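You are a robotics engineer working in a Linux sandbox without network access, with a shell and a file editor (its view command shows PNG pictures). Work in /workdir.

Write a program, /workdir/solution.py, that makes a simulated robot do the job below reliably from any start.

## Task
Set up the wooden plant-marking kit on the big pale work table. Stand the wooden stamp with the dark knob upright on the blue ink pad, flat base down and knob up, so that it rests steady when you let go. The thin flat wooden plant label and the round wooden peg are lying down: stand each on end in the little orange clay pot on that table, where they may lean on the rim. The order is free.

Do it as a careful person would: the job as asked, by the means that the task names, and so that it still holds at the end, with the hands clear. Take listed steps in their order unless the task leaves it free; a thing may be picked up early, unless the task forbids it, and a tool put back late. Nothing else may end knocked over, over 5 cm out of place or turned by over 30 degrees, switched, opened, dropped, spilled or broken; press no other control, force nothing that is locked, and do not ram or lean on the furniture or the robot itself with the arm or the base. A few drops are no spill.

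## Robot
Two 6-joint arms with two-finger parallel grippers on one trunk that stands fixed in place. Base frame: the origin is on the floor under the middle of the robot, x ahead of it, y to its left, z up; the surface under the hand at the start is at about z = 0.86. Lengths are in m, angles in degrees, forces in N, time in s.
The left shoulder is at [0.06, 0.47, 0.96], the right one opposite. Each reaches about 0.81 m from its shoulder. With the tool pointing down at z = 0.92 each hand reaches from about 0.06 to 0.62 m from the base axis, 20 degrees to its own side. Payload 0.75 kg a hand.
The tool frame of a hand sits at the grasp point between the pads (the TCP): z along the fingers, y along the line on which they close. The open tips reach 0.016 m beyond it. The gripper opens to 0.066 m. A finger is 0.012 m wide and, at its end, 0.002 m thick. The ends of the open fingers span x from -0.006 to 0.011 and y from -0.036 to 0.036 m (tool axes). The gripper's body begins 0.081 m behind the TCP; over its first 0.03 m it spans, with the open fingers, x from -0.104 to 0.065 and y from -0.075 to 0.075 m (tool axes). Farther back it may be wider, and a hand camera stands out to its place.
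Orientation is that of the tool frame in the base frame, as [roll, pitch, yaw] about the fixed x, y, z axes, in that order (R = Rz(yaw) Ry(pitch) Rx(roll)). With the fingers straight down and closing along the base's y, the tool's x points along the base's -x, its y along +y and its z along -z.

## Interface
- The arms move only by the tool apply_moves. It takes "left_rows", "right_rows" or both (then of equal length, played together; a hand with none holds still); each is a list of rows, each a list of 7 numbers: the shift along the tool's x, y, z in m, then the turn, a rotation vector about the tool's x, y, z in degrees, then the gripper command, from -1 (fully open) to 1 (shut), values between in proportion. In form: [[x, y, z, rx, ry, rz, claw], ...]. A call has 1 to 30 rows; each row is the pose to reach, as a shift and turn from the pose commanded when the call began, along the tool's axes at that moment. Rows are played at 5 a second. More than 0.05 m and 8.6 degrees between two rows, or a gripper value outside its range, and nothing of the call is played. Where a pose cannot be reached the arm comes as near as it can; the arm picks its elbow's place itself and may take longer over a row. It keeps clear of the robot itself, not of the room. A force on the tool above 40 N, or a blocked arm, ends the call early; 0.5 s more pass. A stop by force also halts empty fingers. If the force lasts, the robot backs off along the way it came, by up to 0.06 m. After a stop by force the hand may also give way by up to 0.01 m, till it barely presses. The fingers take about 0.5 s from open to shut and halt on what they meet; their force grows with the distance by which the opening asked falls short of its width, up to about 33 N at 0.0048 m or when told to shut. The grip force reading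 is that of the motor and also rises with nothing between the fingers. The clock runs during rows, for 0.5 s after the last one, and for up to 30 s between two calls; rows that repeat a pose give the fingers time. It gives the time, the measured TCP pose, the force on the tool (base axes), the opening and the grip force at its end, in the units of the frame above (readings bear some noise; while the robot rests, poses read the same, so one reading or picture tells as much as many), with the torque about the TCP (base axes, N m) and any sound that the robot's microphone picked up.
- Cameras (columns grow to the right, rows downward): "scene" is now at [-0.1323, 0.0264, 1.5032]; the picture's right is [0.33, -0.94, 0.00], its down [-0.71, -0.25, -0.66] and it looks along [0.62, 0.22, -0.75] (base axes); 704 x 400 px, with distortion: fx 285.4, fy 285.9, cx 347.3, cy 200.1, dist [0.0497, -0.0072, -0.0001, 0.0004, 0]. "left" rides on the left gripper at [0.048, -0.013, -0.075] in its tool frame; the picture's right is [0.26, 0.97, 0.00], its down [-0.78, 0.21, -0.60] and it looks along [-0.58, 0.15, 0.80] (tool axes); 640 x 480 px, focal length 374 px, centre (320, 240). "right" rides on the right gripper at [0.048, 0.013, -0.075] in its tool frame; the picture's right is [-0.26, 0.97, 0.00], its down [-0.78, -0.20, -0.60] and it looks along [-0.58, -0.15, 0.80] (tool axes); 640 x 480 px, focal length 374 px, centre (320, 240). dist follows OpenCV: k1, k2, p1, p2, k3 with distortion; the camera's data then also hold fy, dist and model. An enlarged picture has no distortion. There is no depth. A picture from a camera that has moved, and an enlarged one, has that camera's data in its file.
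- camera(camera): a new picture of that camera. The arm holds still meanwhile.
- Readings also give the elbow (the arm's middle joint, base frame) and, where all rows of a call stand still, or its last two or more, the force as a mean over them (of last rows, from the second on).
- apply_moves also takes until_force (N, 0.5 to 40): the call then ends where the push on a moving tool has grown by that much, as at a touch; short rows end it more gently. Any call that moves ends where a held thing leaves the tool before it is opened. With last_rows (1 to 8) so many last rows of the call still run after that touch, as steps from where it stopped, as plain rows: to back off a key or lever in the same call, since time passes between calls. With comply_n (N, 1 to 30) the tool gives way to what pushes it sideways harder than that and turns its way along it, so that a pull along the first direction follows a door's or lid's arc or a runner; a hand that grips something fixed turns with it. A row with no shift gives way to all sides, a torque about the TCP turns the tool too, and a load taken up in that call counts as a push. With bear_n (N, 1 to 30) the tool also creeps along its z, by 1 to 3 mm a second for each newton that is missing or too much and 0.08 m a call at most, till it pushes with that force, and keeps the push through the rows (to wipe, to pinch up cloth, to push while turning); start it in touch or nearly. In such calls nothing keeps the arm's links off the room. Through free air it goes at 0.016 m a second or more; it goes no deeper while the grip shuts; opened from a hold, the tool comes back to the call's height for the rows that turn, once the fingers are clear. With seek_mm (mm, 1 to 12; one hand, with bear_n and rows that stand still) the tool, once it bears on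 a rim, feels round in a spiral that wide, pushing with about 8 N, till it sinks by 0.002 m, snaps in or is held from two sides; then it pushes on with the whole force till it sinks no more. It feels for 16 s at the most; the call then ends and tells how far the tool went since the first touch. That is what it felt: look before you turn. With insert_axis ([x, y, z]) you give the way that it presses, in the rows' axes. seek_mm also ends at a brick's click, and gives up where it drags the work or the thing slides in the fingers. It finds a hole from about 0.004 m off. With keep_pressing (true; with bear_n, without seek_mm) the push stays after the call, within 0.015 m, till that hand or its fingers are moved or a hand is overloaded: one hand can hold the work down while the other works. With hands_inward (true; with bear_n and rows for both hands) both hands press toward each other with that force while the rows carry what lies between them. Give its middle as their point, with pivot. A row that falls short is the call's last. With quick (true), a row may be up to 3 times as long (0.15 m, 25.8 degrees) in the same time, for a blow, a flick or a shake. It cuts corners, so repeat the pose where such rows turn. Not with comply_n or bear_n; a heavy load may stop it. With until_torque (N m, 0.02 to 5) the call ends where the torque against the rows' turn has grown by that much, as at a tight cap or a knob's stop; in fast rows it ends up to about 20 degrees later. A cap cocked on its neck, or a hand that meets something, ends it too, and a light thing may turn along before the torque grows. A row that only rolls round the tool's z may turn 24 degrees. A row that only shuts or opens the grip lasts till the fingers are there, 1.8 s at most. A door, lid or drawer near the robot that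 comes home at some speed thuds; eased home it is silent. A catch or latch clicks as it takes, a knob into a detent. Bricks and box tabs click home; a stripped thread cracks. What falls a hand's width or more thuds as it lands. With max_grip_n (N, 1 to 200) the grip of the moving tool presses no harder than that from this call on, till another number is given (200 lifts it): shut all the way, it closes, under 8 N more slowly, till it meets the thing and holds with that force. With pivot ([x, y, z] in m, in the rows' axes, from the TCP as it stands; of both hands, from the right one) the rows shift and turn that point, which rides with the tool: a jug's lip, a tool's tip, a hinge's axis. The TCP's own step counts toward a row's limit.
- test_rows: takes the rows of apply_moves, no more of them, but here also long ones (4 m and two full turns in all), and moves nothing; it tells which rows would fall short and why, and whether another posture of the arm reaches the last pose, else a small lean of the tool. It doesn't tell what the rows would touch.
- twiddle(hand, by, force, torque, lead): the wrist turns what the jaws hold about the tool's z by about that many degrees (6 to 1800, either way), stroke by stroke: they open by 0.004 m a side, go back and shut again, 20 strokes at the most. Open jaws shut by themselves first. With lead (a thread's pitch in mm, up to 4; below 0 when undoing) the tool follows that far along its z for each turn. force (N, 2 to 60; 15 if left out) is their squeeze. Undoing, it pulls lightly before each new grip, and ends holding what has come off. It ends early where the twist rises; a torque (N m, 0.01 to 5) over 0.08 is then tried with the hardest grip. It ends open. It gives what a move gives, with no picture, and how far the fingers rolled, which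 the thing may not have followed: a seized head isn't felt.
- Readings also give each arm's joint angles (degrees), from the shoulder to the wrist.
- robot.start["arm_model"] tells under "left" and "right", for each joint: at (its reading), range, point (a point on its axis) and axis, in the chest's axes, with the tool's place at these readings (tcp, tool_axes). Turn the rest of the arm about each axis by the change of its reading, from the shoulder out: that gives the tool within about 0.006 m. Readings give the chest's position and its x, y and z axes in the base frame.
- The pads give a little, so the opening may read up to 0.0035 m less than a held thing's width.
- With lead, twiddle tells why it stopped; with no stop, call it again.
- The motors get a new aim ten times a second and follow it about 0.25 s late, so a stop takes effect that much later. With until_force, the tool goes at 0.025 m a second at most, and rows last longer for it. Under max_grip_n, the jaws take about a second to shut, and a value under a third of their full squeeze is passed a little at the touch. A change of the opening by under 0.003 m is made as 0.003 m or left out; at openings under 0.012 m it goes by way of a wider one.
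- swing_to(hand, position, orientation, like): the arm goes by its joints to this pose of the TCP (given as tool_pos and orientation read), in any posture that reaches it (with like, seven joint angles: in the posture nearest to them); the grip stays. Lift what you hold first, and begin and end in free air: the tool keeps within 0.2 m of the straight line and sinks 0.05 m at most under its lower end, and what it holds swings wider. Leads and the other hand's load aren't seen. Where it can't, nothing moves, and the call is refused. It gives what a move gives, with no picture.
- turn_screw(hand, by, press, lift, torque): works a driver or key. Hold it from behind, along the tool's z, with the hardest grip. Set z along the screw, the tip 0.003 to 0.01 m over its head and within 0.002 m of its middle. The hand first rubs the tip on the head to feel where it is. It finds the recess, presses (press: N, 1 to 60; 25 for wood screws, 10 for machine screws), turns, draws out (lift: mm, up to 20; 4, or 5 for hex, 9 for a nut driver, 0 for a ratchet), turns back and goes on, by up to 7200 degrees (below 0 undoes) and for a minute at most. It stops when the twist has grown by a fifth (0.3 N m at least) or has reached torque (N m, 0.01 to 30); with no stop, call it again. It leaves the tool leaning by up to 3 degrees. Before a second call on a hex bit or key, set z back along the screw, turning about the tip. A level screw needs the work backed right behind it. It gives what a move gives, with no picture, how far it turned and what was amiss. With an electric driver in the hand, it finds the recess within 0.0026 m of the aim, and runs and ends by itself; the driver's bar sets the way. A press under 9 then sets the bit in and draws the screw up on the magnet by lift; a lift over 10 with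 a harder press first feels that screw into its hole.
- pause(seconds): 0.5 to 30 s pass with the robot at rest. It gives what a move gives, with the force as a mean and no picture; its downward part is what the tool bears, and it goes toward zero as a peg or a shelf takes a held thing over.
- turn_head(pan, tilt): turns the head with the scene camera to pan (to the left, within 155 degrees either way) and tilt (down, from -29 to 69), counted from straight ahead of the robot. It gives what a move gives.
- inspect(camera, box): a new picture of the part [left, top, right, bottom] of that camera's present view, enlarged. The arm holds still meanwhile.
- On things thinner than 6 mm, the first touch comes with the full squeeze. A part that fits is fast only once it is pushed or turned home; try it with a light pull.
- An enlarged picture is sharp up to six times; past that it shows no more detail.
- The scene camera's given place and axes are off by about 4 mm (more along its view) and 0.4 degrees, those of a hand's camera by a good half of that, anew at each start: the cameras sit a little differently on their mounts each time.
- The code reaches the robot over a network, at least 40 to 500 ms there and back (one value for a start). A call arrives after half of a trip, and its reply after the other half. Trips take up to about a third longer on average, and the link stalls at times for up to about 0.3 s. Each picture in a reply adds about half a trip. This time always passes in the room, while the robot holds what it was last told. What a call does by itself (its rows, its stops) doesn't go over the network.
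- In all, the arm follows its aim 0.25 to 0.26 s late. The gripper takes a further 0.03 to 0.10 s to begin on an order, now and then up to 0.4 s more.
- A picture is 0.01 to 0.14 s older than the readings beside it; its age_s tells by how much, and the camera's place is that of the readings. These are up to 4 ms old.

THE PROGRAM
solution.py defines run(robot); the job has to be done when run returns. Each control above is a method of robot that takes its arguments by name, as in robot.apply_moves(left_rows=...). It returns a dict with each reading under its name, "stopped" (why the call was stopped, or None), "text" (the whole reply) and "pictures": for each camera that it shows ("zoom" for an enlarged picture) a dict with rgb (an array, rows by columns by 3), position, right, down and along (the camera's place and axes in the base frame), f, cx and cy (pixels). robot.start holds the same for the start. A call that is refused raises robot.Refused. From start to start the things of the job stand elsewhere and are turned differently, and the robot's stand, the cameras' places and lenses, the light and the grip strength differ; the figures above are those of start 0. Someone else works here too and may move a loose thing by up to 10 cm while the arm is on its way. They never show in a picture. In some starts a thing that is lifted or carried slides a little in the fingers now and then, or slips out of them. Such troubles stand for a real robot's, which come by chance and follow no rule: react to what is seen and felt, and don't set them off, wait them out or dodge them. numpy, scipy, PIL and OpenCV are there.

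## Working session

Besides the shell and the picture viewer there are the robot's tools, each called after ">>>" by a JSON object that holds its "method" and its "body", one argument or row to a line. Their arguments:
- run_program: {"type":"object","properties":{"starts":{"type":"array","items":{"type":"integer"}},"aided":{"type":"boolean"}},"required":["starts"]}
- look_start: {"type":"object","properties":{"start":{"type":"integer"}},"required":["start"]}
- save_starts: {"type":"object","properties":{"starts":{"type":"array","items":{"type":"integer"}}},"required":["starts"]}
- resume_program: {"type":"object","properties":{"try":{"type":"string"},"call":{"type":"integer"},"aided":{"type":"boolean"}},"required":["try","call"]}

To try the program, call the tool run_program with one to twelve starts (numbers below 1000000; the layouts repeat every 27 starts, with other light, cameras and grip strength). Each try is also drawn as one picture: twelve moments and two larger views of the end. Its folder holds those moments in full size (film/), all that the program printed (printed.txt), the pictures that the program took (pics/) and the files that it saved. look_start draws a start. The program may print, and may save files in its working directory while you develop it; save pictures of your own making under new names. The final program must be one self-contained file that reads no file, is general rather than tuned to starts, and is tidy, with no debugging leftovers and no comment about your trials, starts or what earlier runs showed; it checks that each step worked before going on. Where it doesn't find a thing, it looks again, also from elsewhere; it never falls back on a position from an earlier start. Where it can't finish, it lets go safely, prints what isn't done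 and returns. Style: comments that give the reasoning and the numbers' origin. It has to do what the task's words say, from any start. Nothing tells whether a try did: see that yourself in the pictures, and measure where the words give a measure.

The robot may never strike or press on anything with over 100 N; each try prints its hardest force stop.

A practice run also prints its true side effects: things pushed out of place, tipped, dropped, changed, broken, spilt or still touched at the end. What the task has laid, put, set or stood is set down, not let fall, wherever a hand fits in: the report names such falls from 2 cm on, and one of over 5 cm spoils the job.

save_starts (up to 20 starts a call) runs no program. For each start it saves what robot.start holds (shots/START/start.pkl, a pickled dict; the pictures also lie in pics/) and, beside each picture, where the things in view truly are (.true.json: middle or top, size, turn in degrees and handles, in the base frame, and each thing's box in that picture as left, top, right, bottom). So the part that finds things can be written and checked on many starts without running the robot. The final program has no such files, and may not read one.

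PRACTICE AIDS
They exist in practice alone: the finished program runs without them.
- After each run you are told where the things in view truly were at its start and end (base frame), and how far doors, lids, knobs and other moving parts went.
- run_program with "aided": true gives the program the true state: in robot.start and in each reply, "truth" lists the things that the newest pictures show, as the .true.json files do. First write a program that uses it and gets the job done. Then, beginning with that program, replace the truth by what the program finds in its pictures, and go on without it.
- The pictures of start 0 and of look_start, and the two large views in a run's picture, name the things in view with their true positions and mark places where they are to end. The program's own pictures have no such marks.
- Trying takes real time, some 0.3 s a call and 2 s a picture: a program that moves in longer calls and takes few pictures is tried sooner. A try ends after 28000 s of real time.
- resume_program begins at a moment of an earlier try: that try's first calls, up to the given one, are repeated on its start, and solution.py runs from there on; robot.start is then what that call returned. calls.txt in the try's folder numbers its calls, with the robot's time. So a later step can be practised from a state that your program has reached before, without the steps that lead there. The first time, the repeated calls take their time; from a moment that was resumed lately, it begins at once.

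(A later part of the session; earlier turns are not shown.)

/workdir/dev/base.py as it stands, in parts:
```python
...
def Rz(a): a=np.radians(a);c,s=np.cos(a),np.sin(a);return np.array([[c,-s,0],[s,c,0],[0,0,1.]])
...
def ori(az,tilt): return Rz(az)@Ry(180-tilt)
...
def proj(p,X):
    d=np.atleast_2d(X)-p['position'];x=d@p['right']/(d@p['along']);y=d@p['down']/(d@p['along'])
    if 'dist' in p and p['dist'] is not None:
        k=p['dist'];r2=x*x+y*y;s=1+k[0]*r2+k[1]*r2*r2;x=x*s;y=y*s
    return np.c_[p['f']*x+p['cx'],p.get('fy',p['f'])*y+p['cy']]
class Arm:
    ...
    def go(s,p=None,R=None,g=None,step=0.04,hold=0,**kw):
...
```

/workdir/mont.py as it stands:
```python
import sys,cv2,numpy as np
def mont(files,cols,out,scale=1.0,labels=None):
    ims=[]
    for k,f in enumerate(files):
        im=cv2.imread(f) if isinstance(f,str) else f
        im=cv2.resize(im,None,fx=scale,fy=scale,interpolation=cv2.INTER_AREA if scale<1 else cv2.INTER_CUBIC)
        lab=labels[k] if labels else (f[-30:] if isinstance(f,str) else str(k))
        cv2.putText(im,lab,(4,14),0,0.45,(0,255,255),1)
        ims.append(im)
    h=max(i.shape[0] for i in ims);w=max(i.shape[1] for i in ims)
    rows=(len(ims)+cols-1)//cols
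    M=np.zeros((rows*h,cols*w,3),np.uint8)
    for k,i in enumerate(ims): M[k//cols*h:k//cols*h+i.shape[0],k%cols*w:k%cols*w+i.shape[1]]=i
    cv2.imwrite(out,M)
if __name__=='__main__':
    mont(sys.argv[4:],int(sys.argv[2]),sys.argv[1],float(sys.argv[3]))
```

View /workdir/runs/003_start0/film.png

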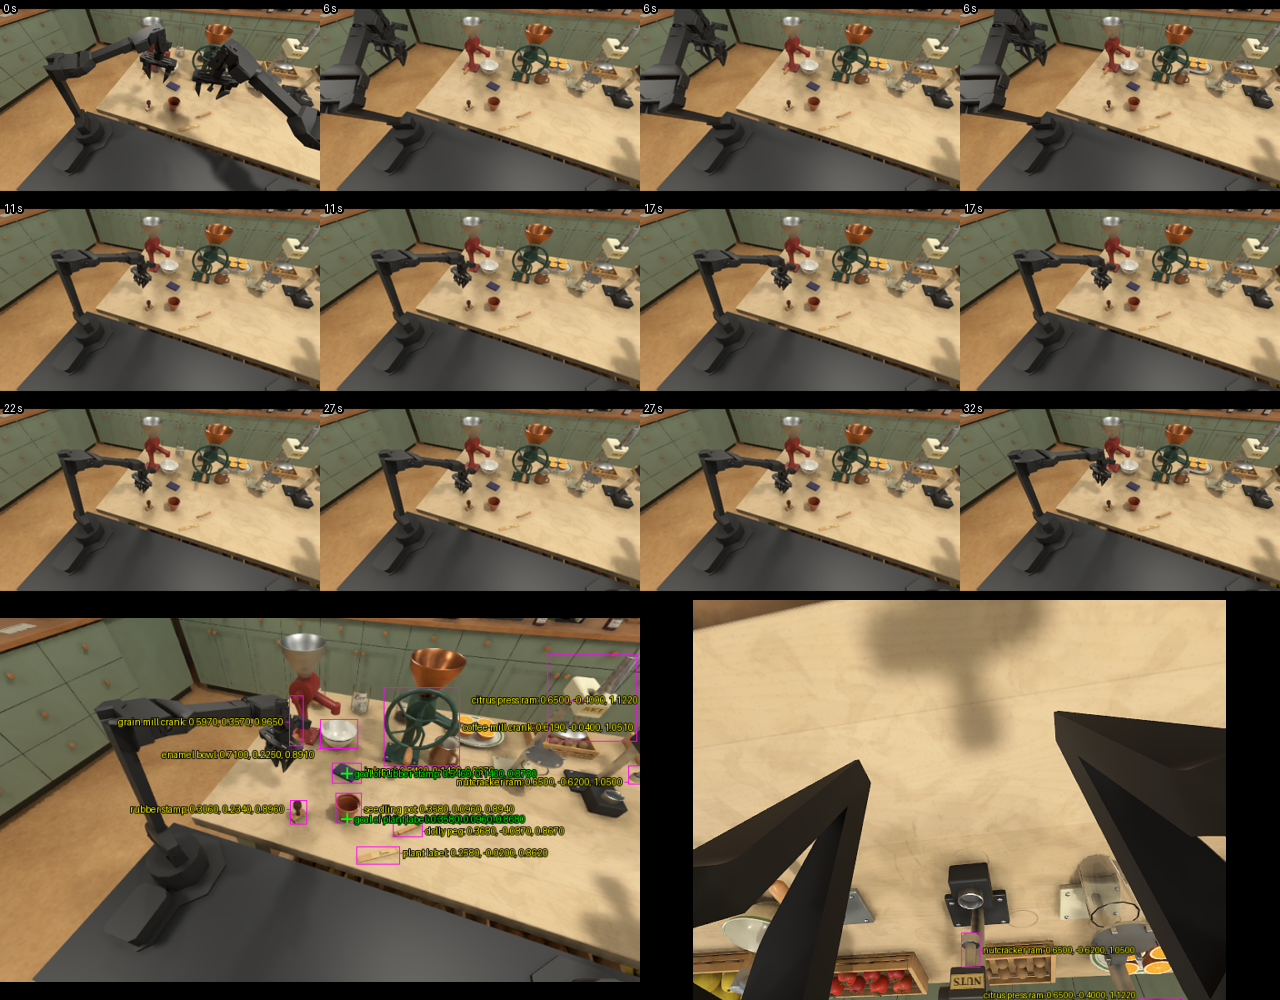

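```bash
cd /workdir; grep -h "limit at" runs/003_start0/printed.txt | cut -c150-; python3 mont.py v/a.png 3 0.9 runs/003_start0/pics/00[4-9]*.png
```

```text
 the force on the tool passed its limit at 49 N (the readings are from after the stop); the commanded pose is now the measured one []
```

View /workdir/v/a.png

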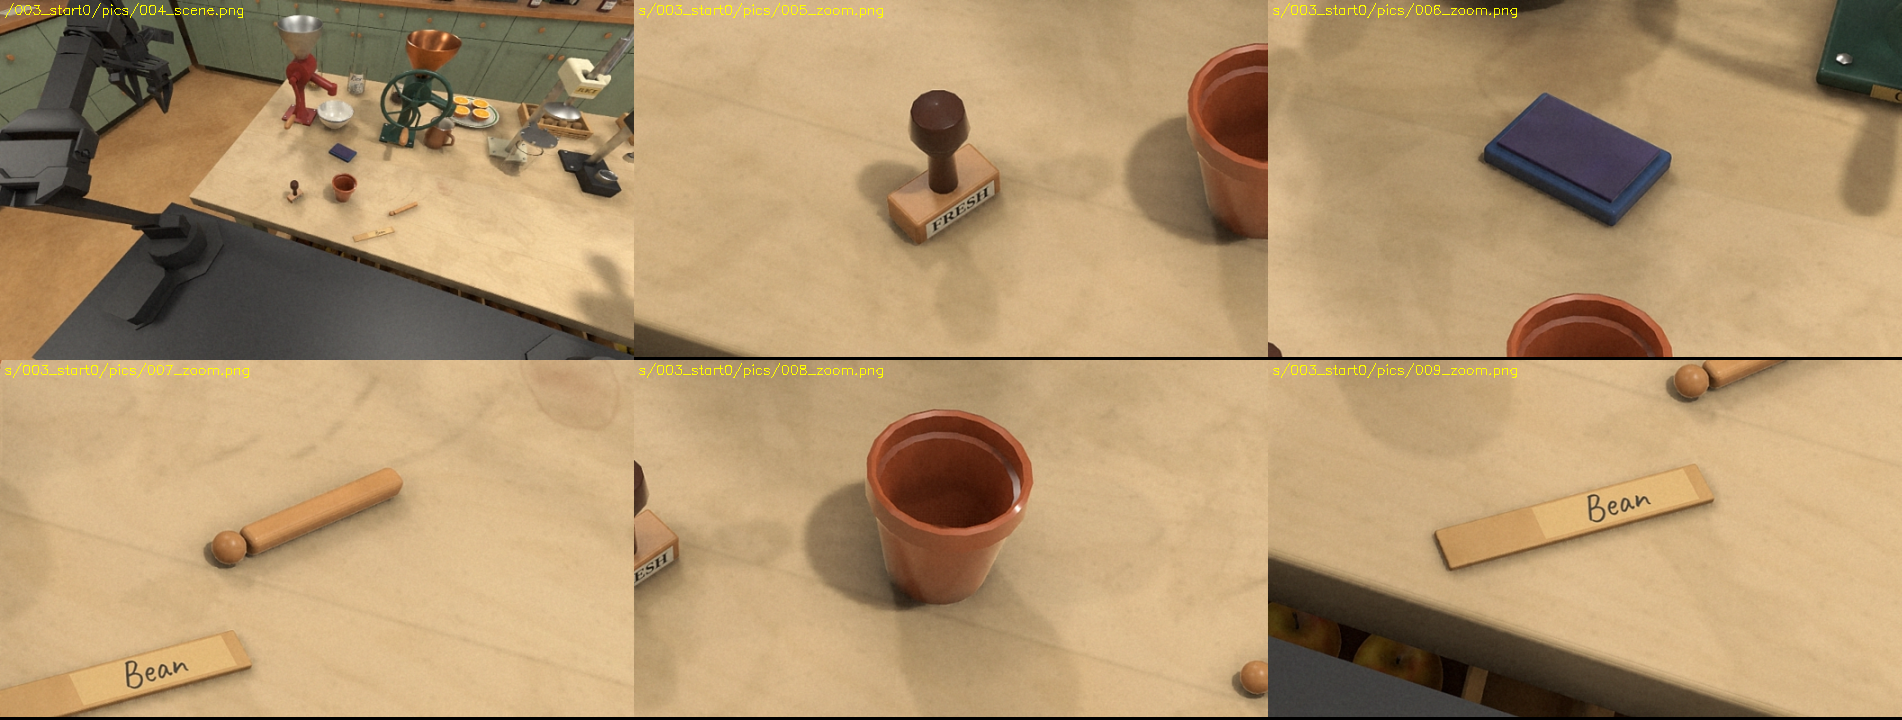

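```bash
cd /workdir; cat > dev/q1.py <<'E'
import sys,json;sys.path.insert(0,'dev')
from base import *
import itertools
from scipy.optimize import least_squares
def corners(t):
    c=np.array(t['centre']);s=np.array(t['size'])/2
    return c+(np.array(list(itertools.product([-1,1],repeat=3)))*s)@Rz(t['yaw']).T
for i in range(0,14):
    s=pickle.load(open(f'shots/{i}/start.pkl','rb'))
    for c in ['scene','left','right']:
        p=s['pictures'][c];o=[]
        for t in json.load(open(f'shots/{i}/pics/000_{c}.true.json'))['things']:
            if t['name'] in('ink pad','plant label','dolly peg'):
                uv=proj(p,corners(t));b=np.r_[uv.min(0),uv.max(0)]
                o.append((t['name'][-4:],(np.array(t['box'])-b).round(0).tolist()))
        if o:print(i,c,o)
E
python3 dev/q1.py
```

```text
0 scene [(' pad', [-1.0, -2.0, -2.0, -5.0]), (' peg', [-0.0, -3.0, -4.0, -7.0]), ('abel', [-1.0, -5.0, -2.0, -4.0])]Traceback (most recent call last):
  File "/workdir/dev/q1.py", line 15, in <module>
    o.append((t['name'][-4:],(np.array(t['box'])-b).round(0).tolist()))
                                       ~^^^^^^^
KeyError: 'box'
```

```bash
cd /workdir && cat > dev/e2.py <<'E'
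def run(robot):
    L=Arm(robot,'left');R=Arm(robot,'right')
    T={t['name']:t for t in robot.start['truth']}
    log=[]
    def shot(c,box=None):
        r=robot.camera(camera=c) if box is None else robot.inspect(camera=c,box=[int(b) for b in box])
        log.append((c,box,r['pictures'],{k:v for k,v in L.last.items() if k not in('pictures',)},{k:v for k,v in R.last.items() if k not in('pictures',)}))
        return list(r['pictures'].values())[0]
    R.go([0.25,-0.55,1.16],ori(0,0))
    L.go([0.25,0.55,1.16],ori(0,0))
    R.last=robot.turn_head(pan=0,tilt=45)
    p=shot('scene')
    def zoom(X,w):
        u,v=proj(p,np.array(X))[0];shot('scene',[u-w,v-w*0.568,u+w,v+w*0.568])
    zoom([0.63,0.36,1.0],100);zoom([0.63,-0.04,1.0],100);zoom([0.63,-0.45,1.0],110)
    L.go([0.3,0.25,1.08],ori(-45,0))
    L.go([0.3,0.1,1.02],ori(0,0));zoom([0.3,0.1,1.1],110);shot('left')
    L.go([0.3,0.1,1.02],ori(-90,0),g=0);zoom([0.3,0.1,1.1],110);shot('left')
    L.go([0.3,0.1,1.02],ori(-170,0),g=1);zoom([0.3,0.1,1.1],110);shot('left')
    R.go([0.3,-0.25,1.1],ori(90,0));R.go([0.3,-0.22,1.1],ori(90,40));shot('right')
    L.go([0.3,0.1,1.02],ori(-90,0),g=-1);shot('right')
    R.go([0.25,-0.55,1.16],ori(0,0))
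    L.go([0.3,0.15,1.05],ori(0,0));shot('left')
    L.go([0.3,0.15,1.05],ori(0,-20));shot('left')
    L.go([0.3,0.15,1.05],ori(-60,0));shot('left')
    L.go([0.3,0.15,1.05],ori(-60,25));shot('left')
    L.go([0.36,0.1,1.05],ori(-120,0));shot('left')
    L.go([0.36,0.1,1.05],ori(-170,0));shot('left')
    L.go([0.36,0.1,1.05],ori(-190,-45));shot('left')
    L.go([0.36,0.1,1.05],ori(-90,0));L.go([0.25,0.55,1.16],ori(0,0))
    R.go([0.3,-0.05,1.05],ori(30,0));shot('right')
    R.go([0.3,-0.05,1.05],ori(60,-20));shot('right')
    R.go([0.3,-0.05,1.05],ori(60,25));shot('right')
    R.go([0.36,0.0,1.05],ori(130,0));shot('right')
    R.go([0.36,0.05,1.05],ori(200,-45));shot('right')
    pickle.dump(log,open('log.pkl','wb'))
E
cat dev/base.py dev/e2.py > solution.py
```

```text
(no output)
```

>>> {"method": "run_program", "body": {
  "starts": [0],
  "aided": true
}}

```text
start 0: the program ran to its end; ended at 74 s after 49 calls; force stops 0; side effects: none; picture: runs/004_start0/film.png
truly, at the start (base frame, m): rubber stamp middle [0.306, 0.234, 0.896], turned -30.0 degrees; ink pad middle [0.546, 0.146, 0.867], turned -108.0 degrees; dolly peg middle [0.368, -0.087, 0.867], turned 133.0 degrees; seedling pot middle [0.358, 0.096, 0.894], turned 80.0 degrees; plant label middle [0.258, -0.02, 0.862], turned -145.0 degrees; coffee mill crank middle [0.619, -0.04, 1.051], turned to 0.0 degrees (shut 0.0, open 360.0); grain mill crank middle [0.597, 0.357, 0.965], turned to 0.0 degrees (shut 0.0, open 360.0)
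truly, at the end (base frame, m): rubber stamp middle [0.306, 0.234, 0.896], turned -30.0 degrees; ink pad middle [0.546, 0.146, 0.867], turned -108.0 degrees; dolly peg middle [0.368, -0.087, 0.867], turned 133.0 degrees; seedling pot middle [0.358, 0.096, 0.894], turned 80.0 degrees; plant label middle [0.258, -0.02, 0.862], turned -145.0 degrees; coffee mill crank middle [0.619, -0.04, 1.051], turned to 0.0 degrees (shut 0.0, open 360.0); grain mill crank middle [0.597, 0.357, 0.965], turned to 0.0 degrees (shut 0.0, open 360.0); enamel bowl middle [0.71, 0.225, 0.891], turned -75.0 degrees; pottery mug middle [0.696, -0.169, 0.906], turned -140.0 degrees
truly, parts that move: coffee mill crank turns from 0 (shut) to 360 (open) degrees: 0 at the start, 0 to 0 on the way, 0 at the end; grain mill crank turns from 0 (shut) to 360 (open) degrees: 0 at the start, 0 to 0 on the way, 0 at the end; nutcracker ram slides from 0 (shut) to 60 (open) mm: 0 at the start, 0 to 0 on the way, 0 at the end; citrus press ram slides from 0 (shut) to 75 (open) mm: 0 at the start, 0 to 0 on the way, 0 at the end
 [-0.2 -0.1  0.7] F [-6.0, 11.0, -5.3] open 0.033 0.0 stop None []
left t 20.5 cmd [0.3  0.1  1.02] err mm [0.4 0.8 2.9] deg [-0.2 -0.1  0.7] F [-4.7, 8.5, -2.2] open 0.0 25.8 stop None []
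right t 24.4 cmd [ 0.3  -0.25  1.1 ] err mm [-1.6 -5.4  1.9] deg [ 0.5  0.1 -0.5] F [-7.0, -7.3, -6.1] open 0.066 0.1 stop None []
right t 26.3 cmd [ 0.3  -0.22  1.1 ] err mm [ 2.3 -0.4 -3.8] deg [-0.4  0.7  0.3] F [11.6, 5.5, 5.7] open 0.066 0.0 stop None []
left t 29.8 cmd [0.3  0.1  1.02] err mm [ 0.3 -0.2  2.2] deg [-0.2 -0.3 -0.3] F [-2.8, 5.2, -2.4] open 0.066 0.1 stop None []
right t 33.8 cmd [ 0.25 -0.55  1.16] err mm [-2.6 -1.2 -3.8] deg [ 1.5 -0.4  0.4] F [-5.6, 4.0, -8.5] open 0.066 0.1 stop None []
left t 37.1 cmd [0.3  0.15 1.05] err mm [ 2.  -4.5 -8.3] deg [ 0.9  0.6 -0.7] F [9.7, -14.8, 2.7] open 0.066 0.0 stop None []
left t 38.7 cmd [0.3  0.15 1.05] err mm [-0.2  0.6  2.9] deg [-0.2 -1.   0.2] F [-13.0, 12.4, -7.3] open 0.066 0.0 stop None []
left t 41.4 cmd [0.3  0.15 1.05] err mm [ 2.7 -1.7 -8.7] deg [1.1 1.1 0.6] F [13.7, -14.3, 5.7] open 0.066 0.0 stop None []
left t 43.3 cmd [0.3  0.15 1.05] err mm [ 1.9 -1.6 -6.7] deg [ 1.2  0.8 -0.1] F [8.6, -13.3, 3.5] open 0.066 0.0 stop None []
left t 46.2 cmd [0.36 0.1  1.05] err mm [-1.   1.8  3.3] deg [-0.6 -0.4  0.5] F [-14.2, 16.8, -9.7] open 0.066 0.0 stop None []
left t 48.8 cmd [0.36 0.1  1.05] err mm [-0.7  1.1  3. ] deg [-0.2 -0.1  0.3] F [-14.6, 17.5, -10.5] open 0.066 0.0 stop None []
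left t 51.4 cmd [0.36 0.1  1.05] err mm [  1.3  -2.3 -10.7] deg [1.2 0.8 0.6] F [8.1, -15.6, 2.4] open 0.066 0.0 stop None []
left t 55.8 cmd [0.36 0.1  1.05] err mm [-1.6  0.7  2.8] deg [-0.1 -0.5 -0.3] F [-12.7, 15.6, -8.4] open 0.066 0.1 stop None []
left t 59.0 cmd [0.25 0.55 1.16] err mm [-2.2  1.3 -4.7] deg [-1.1  0.1 -0.6] F [-2.7, -1.8, -8.7] open 0.066 0.0 stop None []
right t 62.5 cmd [ 0.3  -0.05  1.05] err mm [-0.4 -1.8  4.3] deg [ 0.6 -0.4 -0.3] F [-10.2, -18.2, -9.2] open 0.066 0.1 stop None []
right t 64.4 cmd [ 0.3  -0.05  1.05] err mm [-1.4 -1.3  4.7] deg [ 4.9 -4.8 -9.2] F [-12.7, -21.4, -10.1] open 0.066 0.0 stop None []
right t 66.9 cmd [ 0.3  -0.05  1.05] err mm [-0.2 -0.1 -8.6] deg [ 3.  -3.8 -9. ] F [8.8, 14.4, 3.7] open 0.066 0.0 stop None []
right t 70.3 cmd [0.36 0.   1.05] err mm [  3.3 -13.7  11.5] deg [ 5.2 -4.4 -9.2] F [-7.5, -9.9, -3.4] open 0.066 0.0 stop None []
right t 73.7 cmd [0.36 0.05 1.05] err mm [14.6 -9.8 -4.5] deg [ 3.  -3.6 -9.7] F [8.4, 24.2, 3.8] open 0.066 0.1 stop None []
```

```bash
cd /workdir; d=$(ls -d runs/* | tail -1); ls $d $d/pics | tr '\n' ' '; cut -c1-170 $d/printed.txt; python3 mont.py v/a.png 3 0.9 $(ls $d/pics/*.png | grep -v 000_ | head -12)
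```

```text
runs/004_start0: calls.txt film film.png log.pkl pics printed.txt solution.py  runs/004_start0/pics: 000_left.json 000_left.png 000_right.json 000_right.png 000_scene.json 000_scene.png 005_scene.json 005_scene.png 006_zoom.json 006_zoom.png 007_zoom.json 007_zoom.png 008_zoom.json 008_zoom.png 012_zoom.json 012_zoom.png 013_left.json 013_left.png 015_zoom.json 015_zoom.png 016_left.json 016_left.png 019_zoom.json 019_zoom.png 020_left.json 020_left.png 024_right.json 024_right.png 026_right.json 026_right.png 030_left.json 030_left.png 032_left.json 032_left.png 035_left.json 035_left.png 037_left.json 037_left.png 040_left.json 040_left.png 042_left.json 042_left.png 045_left.json 045_left.png 050_right.json 050_right.png 053_right.json 053_right.png 055_right.json 055_right.png 058_right.json 058_right.png 060_right.json 060_right.png right t 3.3 cmd [ 0.25 -0.55  1.16] err mm [-1.9  0.1 -2.3] deg [ 0.9 -0.2  0.2] F [-6.6, 3.3, -10.5] open 0.066 0.1 stop None []
left t 6.0 cmd [0.25 0.55 1.16] err mm [-2.1  0.7 -6.6] deg [-0.8 -0.2 -0. ] F [-5.3, -2.9, -10.4] open 0.066 0.1 stop None []
left t 11.0 cmd [0.3  0.25 1.08] err mm [-0.2  3.1  0.8] deg [-0.3  0.1  0.4] F [-8.9, 8.9, -6.1] open 0.066 0.0 stop None []
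left t 13.1 cmd [0.3  0.1  1.02] err mm [0.8 4.7 2. ] deg [-0.  -0.1 -0.2] F [-8.6, 13.6, -3.4] open 0.066 0.0 stop None []
left t 16.9 cmd [0.3  0.1  1.02] err mm [0.7 1.2 2.9] deg [-0.2 -0.1  0.7] F [-6.0, 11.0, -5.3] open 0.033 0.0 stop None []
left t 20.5 cmd [0.3  0.1  1.02] err mm [0.4 0.8 2.9] deg [-0.2 -0.1  0.7] F [-4.7, 8.5, -2.2] open 0.0 25.8 stop None []
right t 24.4 cmd [ 0.3  -0.25  1.1 ] err mm [-1.6 -5.4  1.9] deg [ 0.5  0.1 -0.5] F [-7.0, -7.3, -6.1] open 0.066 0.1 stop None []
right t 26.3 cmd [ 0.3  -0.22  1.1 ] err mm [ 2.3 -0.4 -3.8] deg [-0.4  0.7  0.3] F [11.6, 5.5, 5.7] open 0.066 0.0 stop None []
left t 29.8 cmd [0.3  0.1  1.02] err mm [ 0.3 -0.2  2.2] deg [-0.2 -0.3 -0.3] F [-2.8, 5.2, -2.4] open 0.066 0.1 stop None []
right t 33.8 cmd [ 0.25 -0.55  1.16] err mm [-2.6 -1.2 -3.8] deg [ 1.5 -0.4  0.4] F [-5.6, 4.0, -8.5] open 0.066 0.1 stop None []
left t 37.1 cmd [0.3  0.15 1.05] err mm [ 2.  -4.5 -8.3] deg [ 0.9  0.6 -0.7] F [9.7, -14.8, 2.7] open 0.066 0.0 stop None []
left t 38.7 cmd [0.3  0.15 1.05] err mm [-0.2  0.6  2.9] deg [-0.2 -1.   0.2] F [-13.0, 12.4, -7.3] open 0.066 0.0 stop None []
left t 41.4 cmd [0.3  0.15 1.05] err mm [ 2.7 -1.7 -8.7] deg [1.1 1.1 0.6] F [13.7, -14.3, 5.7] open 0.066 0.0 stop None []
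left t 43.3 cmd [0.3  0.15 1.05] err mm [ 1.9 -1.6 -6.7] deg [ 1.2  0.8 -0.1] F [8.6, -13.3, 3.5] open 0.066 0.0 stop None []
left t 46.2 cmd [0.36 0.1  1.05] err mm [-1.   1.8  3.3] deg [-0.6 -0.4  0.5] F [-14.2, 16.8, -9.7] open 0.066 0.0 stop None []
left t 48.8 cmd [0.36 0.1  1.05] err mm [-0.7  1.1  3. ] deg [-0.2 -0.1  0.3] F [-14.6, 17.5, -10.5] open 0.066 0.0 stop None []
left t 51.4 cmd [0.36 0.1  1.05] err mm [  1.3  -2.3 -10.7] deg [1.2 0.8 0.6] F [8.1, -15.6, 2.4] open 0.066 0.0 stop None []
left t 55.8 cmd [0.36 0.1  1.05] err mm [-1.6  0.7  2.8] deg [-0.1 -0.5 -0.3] F [-12.7, 15.6, -8.4] open 0.066 0.1 stop None []
left t 59.0 cmd [0.25 0.55 1.16] err mm [-2.2  1.3 -4.7] deg [-1.1  0.1 -0.6] F [-2.7, -1.8, -8.7] open 0.066 0.0 stop None []
right t 62.5 cmd [ 0.3  -0.05  1.05] err mm [-0.4 -1.8  4.3] deg [ 0.6 -0.4 -0.3] F [-10.2, -18.2, -9.2] open 0.066 0.1 stop None []
right t 64.4 cmd [ 0.3  -0.05  1.05] err mm [-1.4 -1.3  4.7] deg [ 4.9 -4.8 -9.2] F [-12.7, -21.4, -10.1] open 0.066 0.0 stop None []
right t 66.9 cmd [ 0.3  -0.05  1.05] err mm [-0.2 -0.1 -8.6] deg [ 3.  -3.8 -9. ] F [8.8, 14.4, 3.7] open 0.066 0.0 stop None []
right t 70.3 cmd [0.36 0.   1.05] err mm [  3.3 -13.7  11.5] deg [ 5.2 -4.4 -9.2] F [-7.5, -9.9, -3.4] open 0.066 0.0 stop None []
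right t 73.7 cmd [0.36 0.05 1.05] err mm [14.6 -9.8 -4.5] deg [ 3.  -3.6 -9.7] F [8.4, 24.2, 3.8] open 0.066 0.1 stop None []
```

View /workdir/v/a.png

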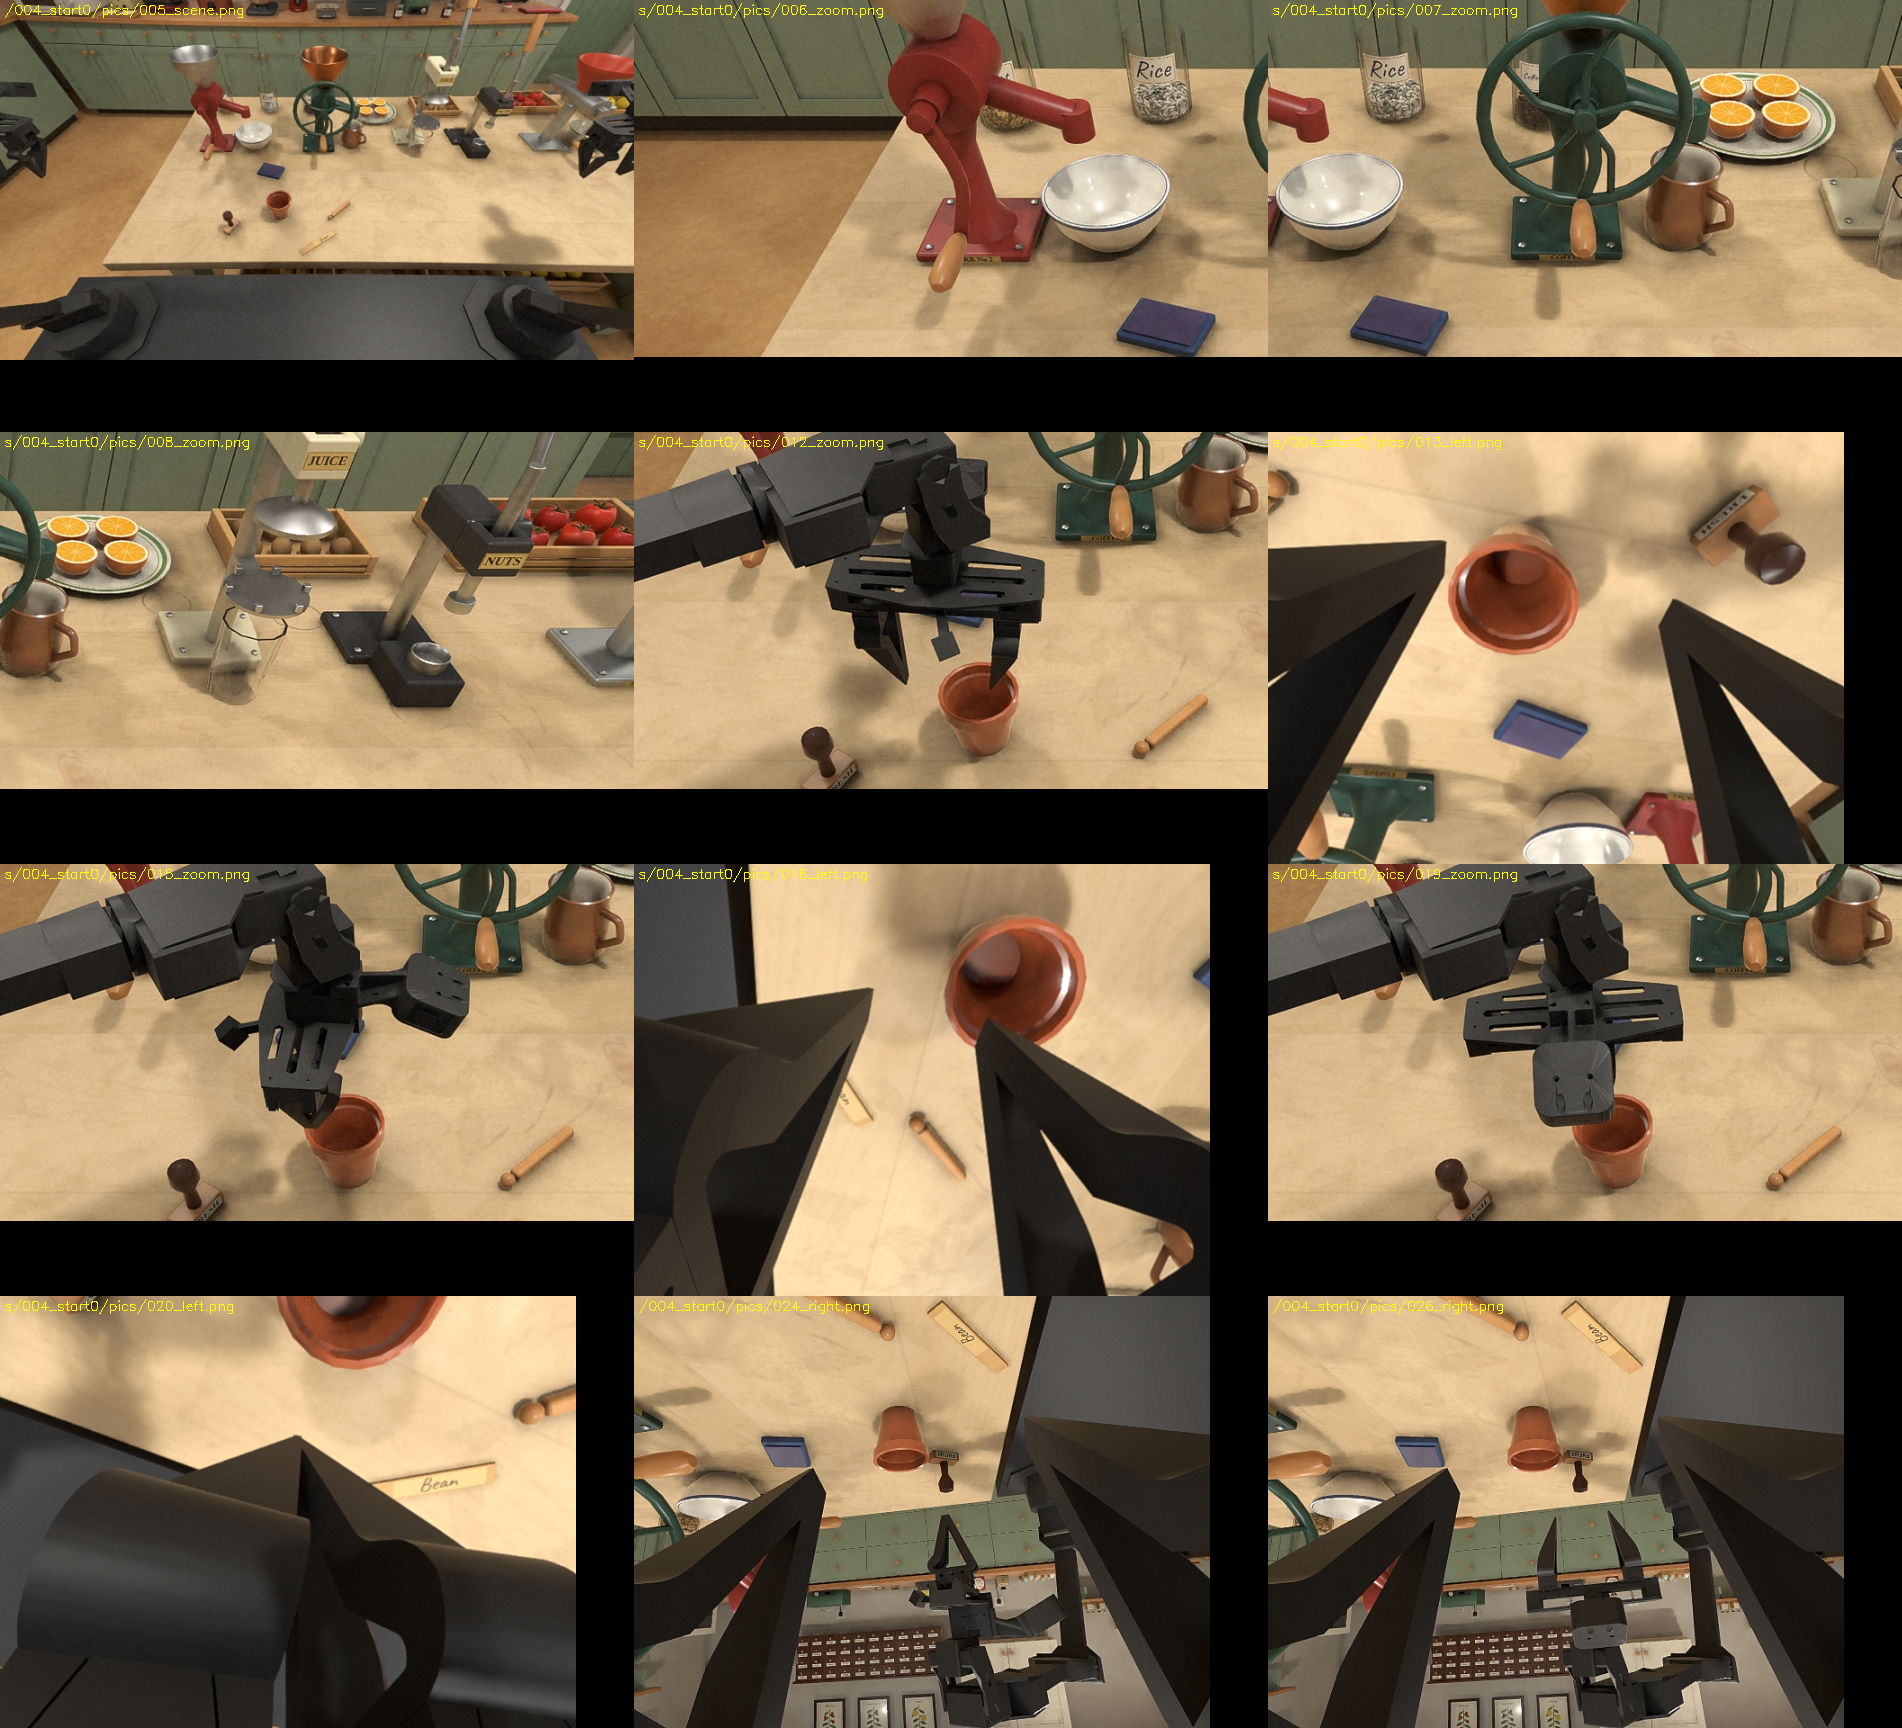

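```bash
cd /workdir; cat > dev/q2.py <<'E'
import sys,json;sys.path.insert(0,'dev');sys.path.insert(0,'.')
from base import *
from mont import mont
def load(f):
    p=json.load(open(f+'.json'));p={k:(np.array(v) if isinstance(v,list) else v) for k,v in p.items()};p['rgb']=cv2.imread(f+'.png')[:,:,::-1].copy();return p
if __name__=='__main__':
    ims=[]
    for f,(x0,y0) in [('005',(250,80)),('006',(220,80)),('008',(230,40))]:
        im=cv2.imread(f'runs/003_start0/pics/{f}_zoom.png')[y0:y0+240,x0:x0+240]
        im=cv2.resize(im,None,fx=2.6,fy=2.6,interpolation=cv2.INTER_CUBIC)
        for k in range(0,240,20):
            cv2.putText(im,str(x0+k),(int(k*2.6),30),0,0.35,(0,0,0));cv2.putText(im,str(y0+k),(0,int(k*2.6)+4),0,0.35,(0,0,0))
            for j in range(0,240,20): cv2.circle(im,(int((k+.5)*2.6),int((j+.5)*2.6)),1,(255,255,255),-1)
        ims.append(im)
    for f in ['024_right','030_left','045_left']:
        ims.append(cv2.imread(f'runs/004_start0/pics/{f}.png'))
    mont(ims,3,'v/a.png')
E
python3 dev/q2.py
```

```text
(no output)
```

View /workdir/v/a.png

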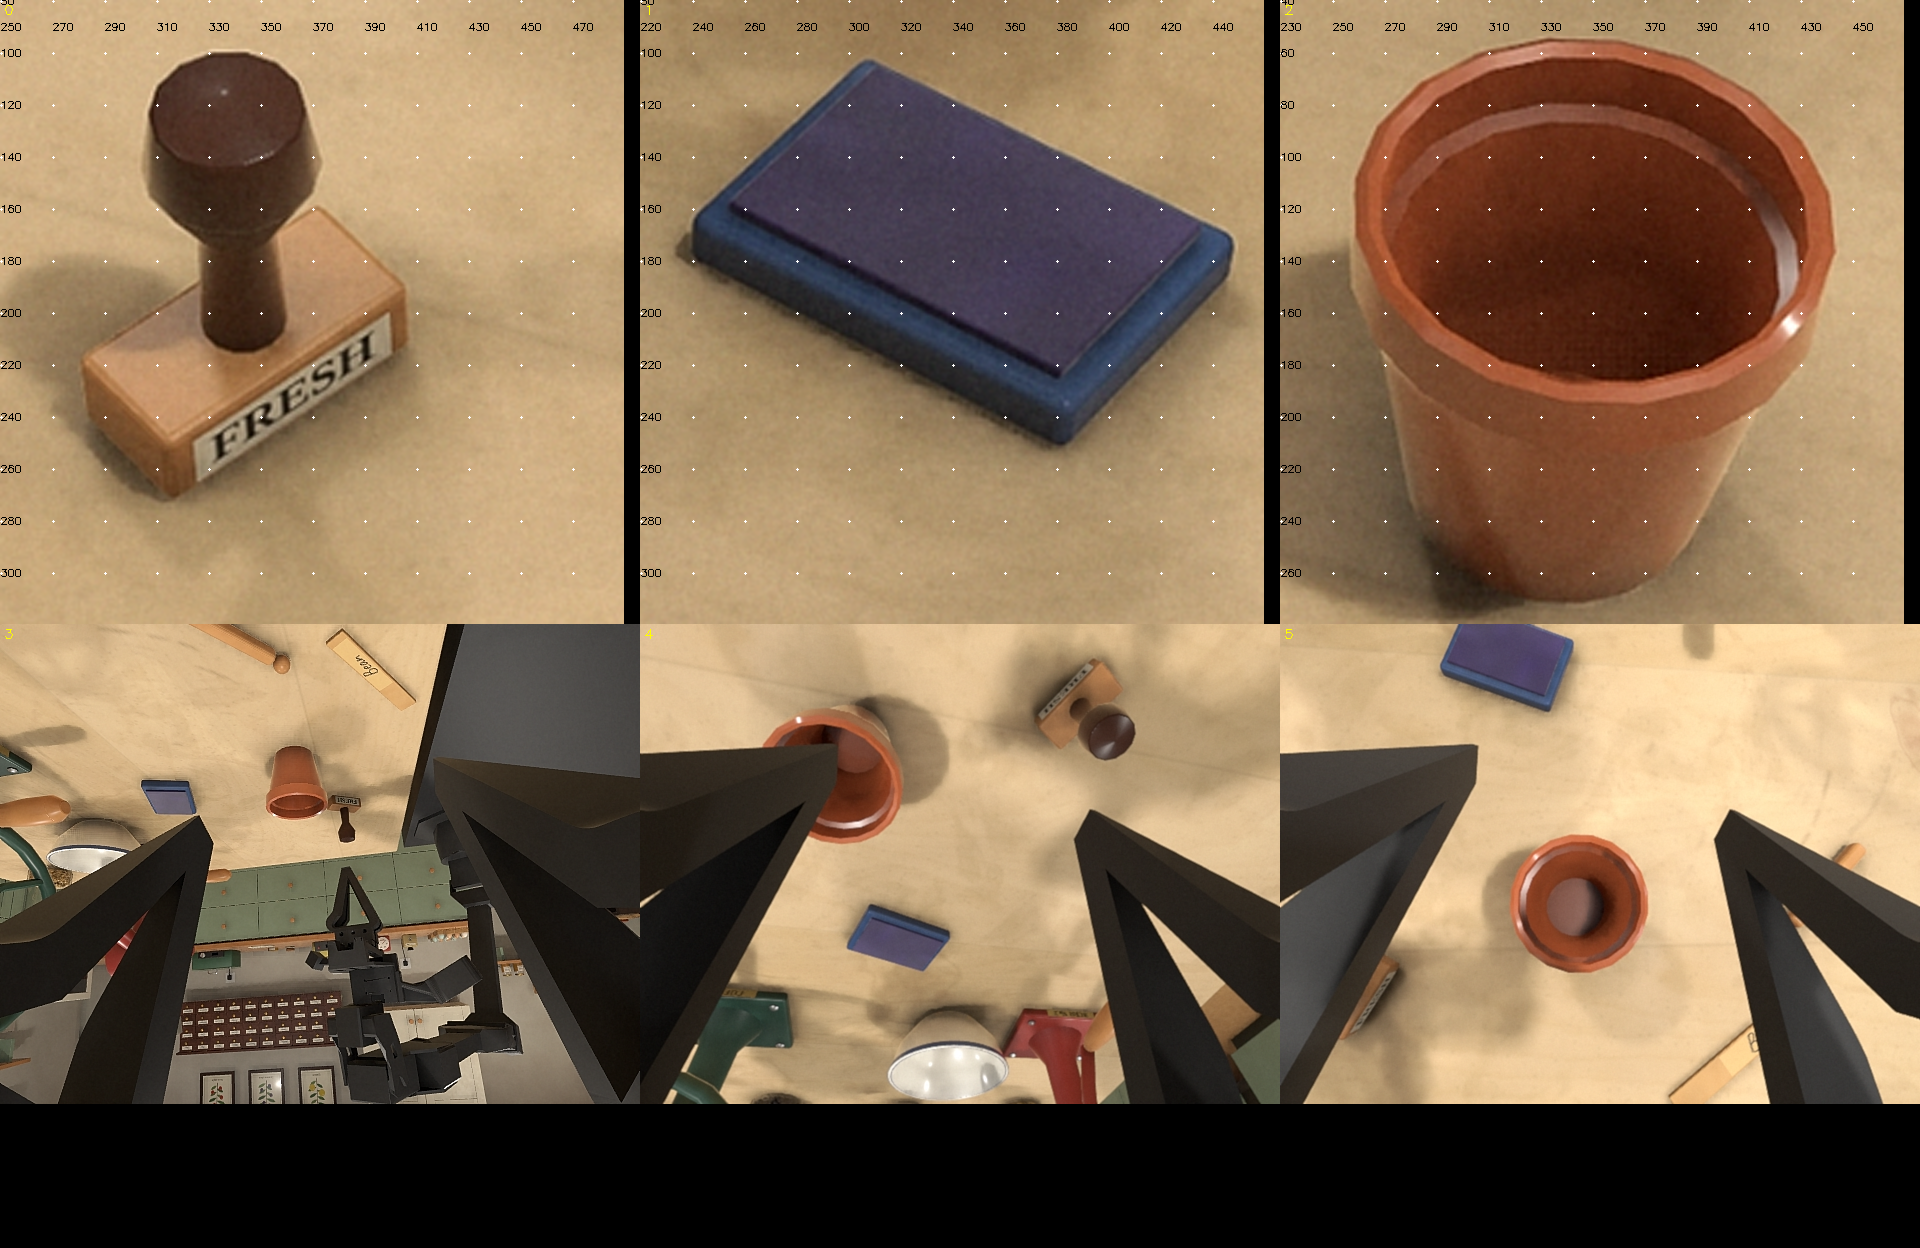

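```bash
cd /workdir; cat > dev/fit0.py <<'E'
import sys,json;sys.path.insert(0,'dev');sys.path.insert(0,'.')
from base import *
from mont import mont
from q2 import load
from scipy.optimize import least_squares
from scipy.ndimage import map_coordinates
import itertools
def box(a,b,z0,z1): return np.array([[x*a/2,y*b/2,z] for x in(-1,1) for y in(-1,1) for z in(z0,z1)])
def lathe(prof,n=24):
    a=np.arange(n)*2*np.pi/n
    return np.vstack([np.c_[r*np.cos(a),r*np.sin(a),np.full(n,z)] for r,z in prof])
def shapes(d):
    ball=lathe([(d['br']*np.sin(t),0.05-d['br']+d['br']*np.cos(t)) for t in np.linspace(0.2,np.pi-.2,8)],12)
    body=lathe([(d['pr']-.002,-.05),(d['pr'],-.047),(d['pr'],0.05-2*d['br']-.003),(d['pr']-.002,0.05-2*d['br'])],12)
    lay=lambda P:P[:,[2,0,1]]+[0,0,d['pr']]
    return {'plant label':[box(.018,.12,0,.004)],
     'ink pad':[box(d['pa'],d['pb'],0,d['ph']),box(.077,.052,.012,.015)],
     'seedling pot':[lathe([(d['r0'],0),(d['r1'],d['zc'])]),lathe([(d['r2'],d['zc']),(d['r3'],.068)])],
     'dolly peg':[lay(ball),lay(body)],
     'rubber stamp':[box(d['sa'],d['sb'],0,d['sh']),lathe([(d['n0'],d['sh']),(d['n1'],d['kz0'])]),lathe([(d['n1'],d['kz0']),(d['kr'],d['kz']),(d['kt'],.072)])]}
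D0=dict(br=.007,pr=.007,pa=.085,pb=.06,ph=.012,r0=.024,r1=.033,zc=.054,r2=.036,r3=.037,sa=.05,sb=.028,sh=.018,n0=.007,n1=.006,kz0=.042,kr=.0135,kz=.056,kt=.0115)
def camx(p,e,about=None):
    Q=Ro.from_rotvec(e[:3],degrees=True).as_matrix();a=p['position'] if about is None else about
    q=dict(p);q['position']=a+Q@(p['position']-a)+np.array(e[3:6])/1000
    for k in('right','down','along'):q[k]=Q@p[k]
    return q
def contour(p,parts,step=4):
    hs=[]
    for P in parts:
        uv=proj(p,P);i=cv2.convexHull(uv.astype('f4'),returnPoints=False)[:,0];hs.append((i,uv[i]))
    out=[]
    for k,(i,h) in enumerate(hs):
        c=h.mean(0)
        for a in range(len(i)):
            b=(a+1)%len(i);e=h[b]-h[a];l=np.linalg.norm(e);n=np.array([e[1],-e[0]])/max(l,1e-9)
            if n@(h[a]-c)<0:n=-n
            m=int(l/step+np.random.rand())
            for t in (np.arange(m)+.5)/max(m,1):
                u=h[a]+t*e
                if all(j==k or cv2.pointPolygonTest(g.astype('f4'),tuple(map(float,u)),True)<-2 for j,(_,g) in enumerate(hs)):
                    out.append((k,i[a],i[b],t,u,n))
    return out
def feat(rgb,s=1):
    f=np.log(cv2.GaussianBlur(rgb.astype('f4'),(0,0),s)+8)
    return np.dstack([f[...,0]-f[...,1],f[...,2]-f[...,1],f[...,1]*.3])
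def search(F,C,rng,bad):
    u=np.array([c[4] for c in C]);n=np.array([c[5] for c in C]);s=np.arange(-rng,rng+.1,.5)
    P=u[:,None]+s[None,:,None]*n[:,None]
    V=np.stack([map_coordinates(F[...,k],[P[...,1]-.5,P[...,0]-.5],order=1,mode='nearest') for k in range(3)],-1)
    B=map_coordinates(bad,[P[...,1],P[...,0]],order=0,cval=1).max(1)
    G=np.linalg.norm(np.gradient(V,axis=1),axis=2)*np.exp(-.5*(s/rng)**2)
    k=G.argmax(1);return u+s[k][:,None]*n,(B==0)&(G.max(1)>.004)
def world(d,T): 
    S=shapes(d);return {n:[P@Rz(T[n]['yaw']).T+[*T[n]['centre'][:2],.86] for P in S[n]] for n in S}
def draw(p,W):
    im=np.ascontiguousarray(p['rgb'][:,:,::-1])
    for n,parts in W.items():
        if (parts[0][0]-p['position'])@p['along']<.03:continue
        for c in contour(p,parts,3):
            if np.abs(c[4]).max()<2000: cv2.circle(im,tuple(int(x) for x in c[4]),0,(0,255,0),-1)
    return im
T={t['name']:t for t in json.load(open('shots/0/pics/000_scene.true.json'))['things']}
if __name__=='__main__':
    names=['rubber stamp','ink pad','dolly peg','seedling pot','plant label']
    pics=[load(f'runs/003_start0/pics/00{k}_zoom') for k in range(5,10)]
    keys=list(D0);x=np.r_[np.zeros(6),np.zeros(len(keys)),np.zeros(10)]
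    # start: picture is about 27 px higher than predicted
    x[:3]=-0.8*pics[0]['right']
    def unpack(x):
        d={k:D0[k]+x[6+i]/1000 for i,k in enumerate(keys)};TT={n:dict(T[n],centre=np.array(T[n]['centre'][:2])+x[-10:].reshape(5,2)[i]/1000) for i,n in enumerate(names)}
        return d,world(d,TT)
    for rng in [25,20,15,10,6,4,3,3]:
        d,W=unpack(x);M=[]
        for n,p in zip(names,pics):
            C=contour(camx(p,x),W[n]);t,ok=search(feat(p['rgb']),C,rng,np.zeros(p['rgb'].shape[:2]));M.append(([c for c,o in zip(C,ok) if o],t[ok]))
        def res(x):
            d,W=unpack(x);r=[]
            for n,p,(C,t) in zip(names,pics,M):
                U=[proj(camx(p,x),P) for P in W[n]]
                r+=[((1-c[3])*U[c[0]][c[1]]+c[3]*U[c[0]][c[2]]-tt)@c[5] for c,tt in zip(C,t)]
            return np.r_[r,x[:3]/.4,x[3:6]/4,x[6:-10]/(1 if rng<7 else .02),x[-10:]/.2]
        o=least_squares(res,x,loss='cauchy',f_scale=rng/4,diff_step=None,max_nfev=6);x=o.x
        print(rng,x[:6],np.median(abs(o.fun)))
    d,W=unpack(x);print({k:round(float(v),4) for k,v in d.items()},x[-10:])
    mont([cv2.resize(draw(camx(p,x),W)[30:300,160:520],None,fx=1.7,fy=1.7) for p in pics],3,'v/a.png')
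E
python3 dev/fit0.py
```

```text
25 [-0.4453  0.7009 -0.2904 -0.1983 -0.0881  0.3328] 1.4148106430448668
20 [  0.5357   0.4498  -0.0084 -16.995  -16.4179  18.2549] 0.5742221735155069
15 [  0.7092   0.4336   0.0872 -16.3952 -16.0804  15.5862] 0.6365130289335041
10 [  0.8781   0.469    0.2398 -16.0335 -17.4925  16.5875] 0.49989616354219013
6 [  0.6671   0.4559   0.1381 -13.5392 -14.7791  13.1556] 0.5135562334738643
4 [  0.3654   0.7379   0.1545  -8.5507 -11.4671  14.5117] 0.4171627875320465
3 [  0.2398   0.7403   0.1015 -10.9705  -9.4836  15.2547] 0.3957464685323253
3 [-0.1462  0.7236 -0.0427 -0.9505 -3.9897 14.0831] 0.42061340195648844
{'br': 0.0074, 'pr': 0.0065, 'pa': 0.0843, 'pb': 0.0553, 'ph': 0.0108, 'r0': 0.0241, 'r1': 0.0325, 'zc': 0.0544, 'r2': 0.0364, 'r3': 0.0344, 'sa': 0.0487, 'sb': 0.0212, 'sh': 0.0181, 'n0': 0.0069, 'n1': 0.0059, 'kz0': 0.0418, 'kr': 0.013, 'kz': 0.0562, 'kt': 0.0114} [ 6.9707  5.357  11.3839  5.0777  9.5059 -0.2908  9.1737  3.1945  8.0074  0.1361]
```

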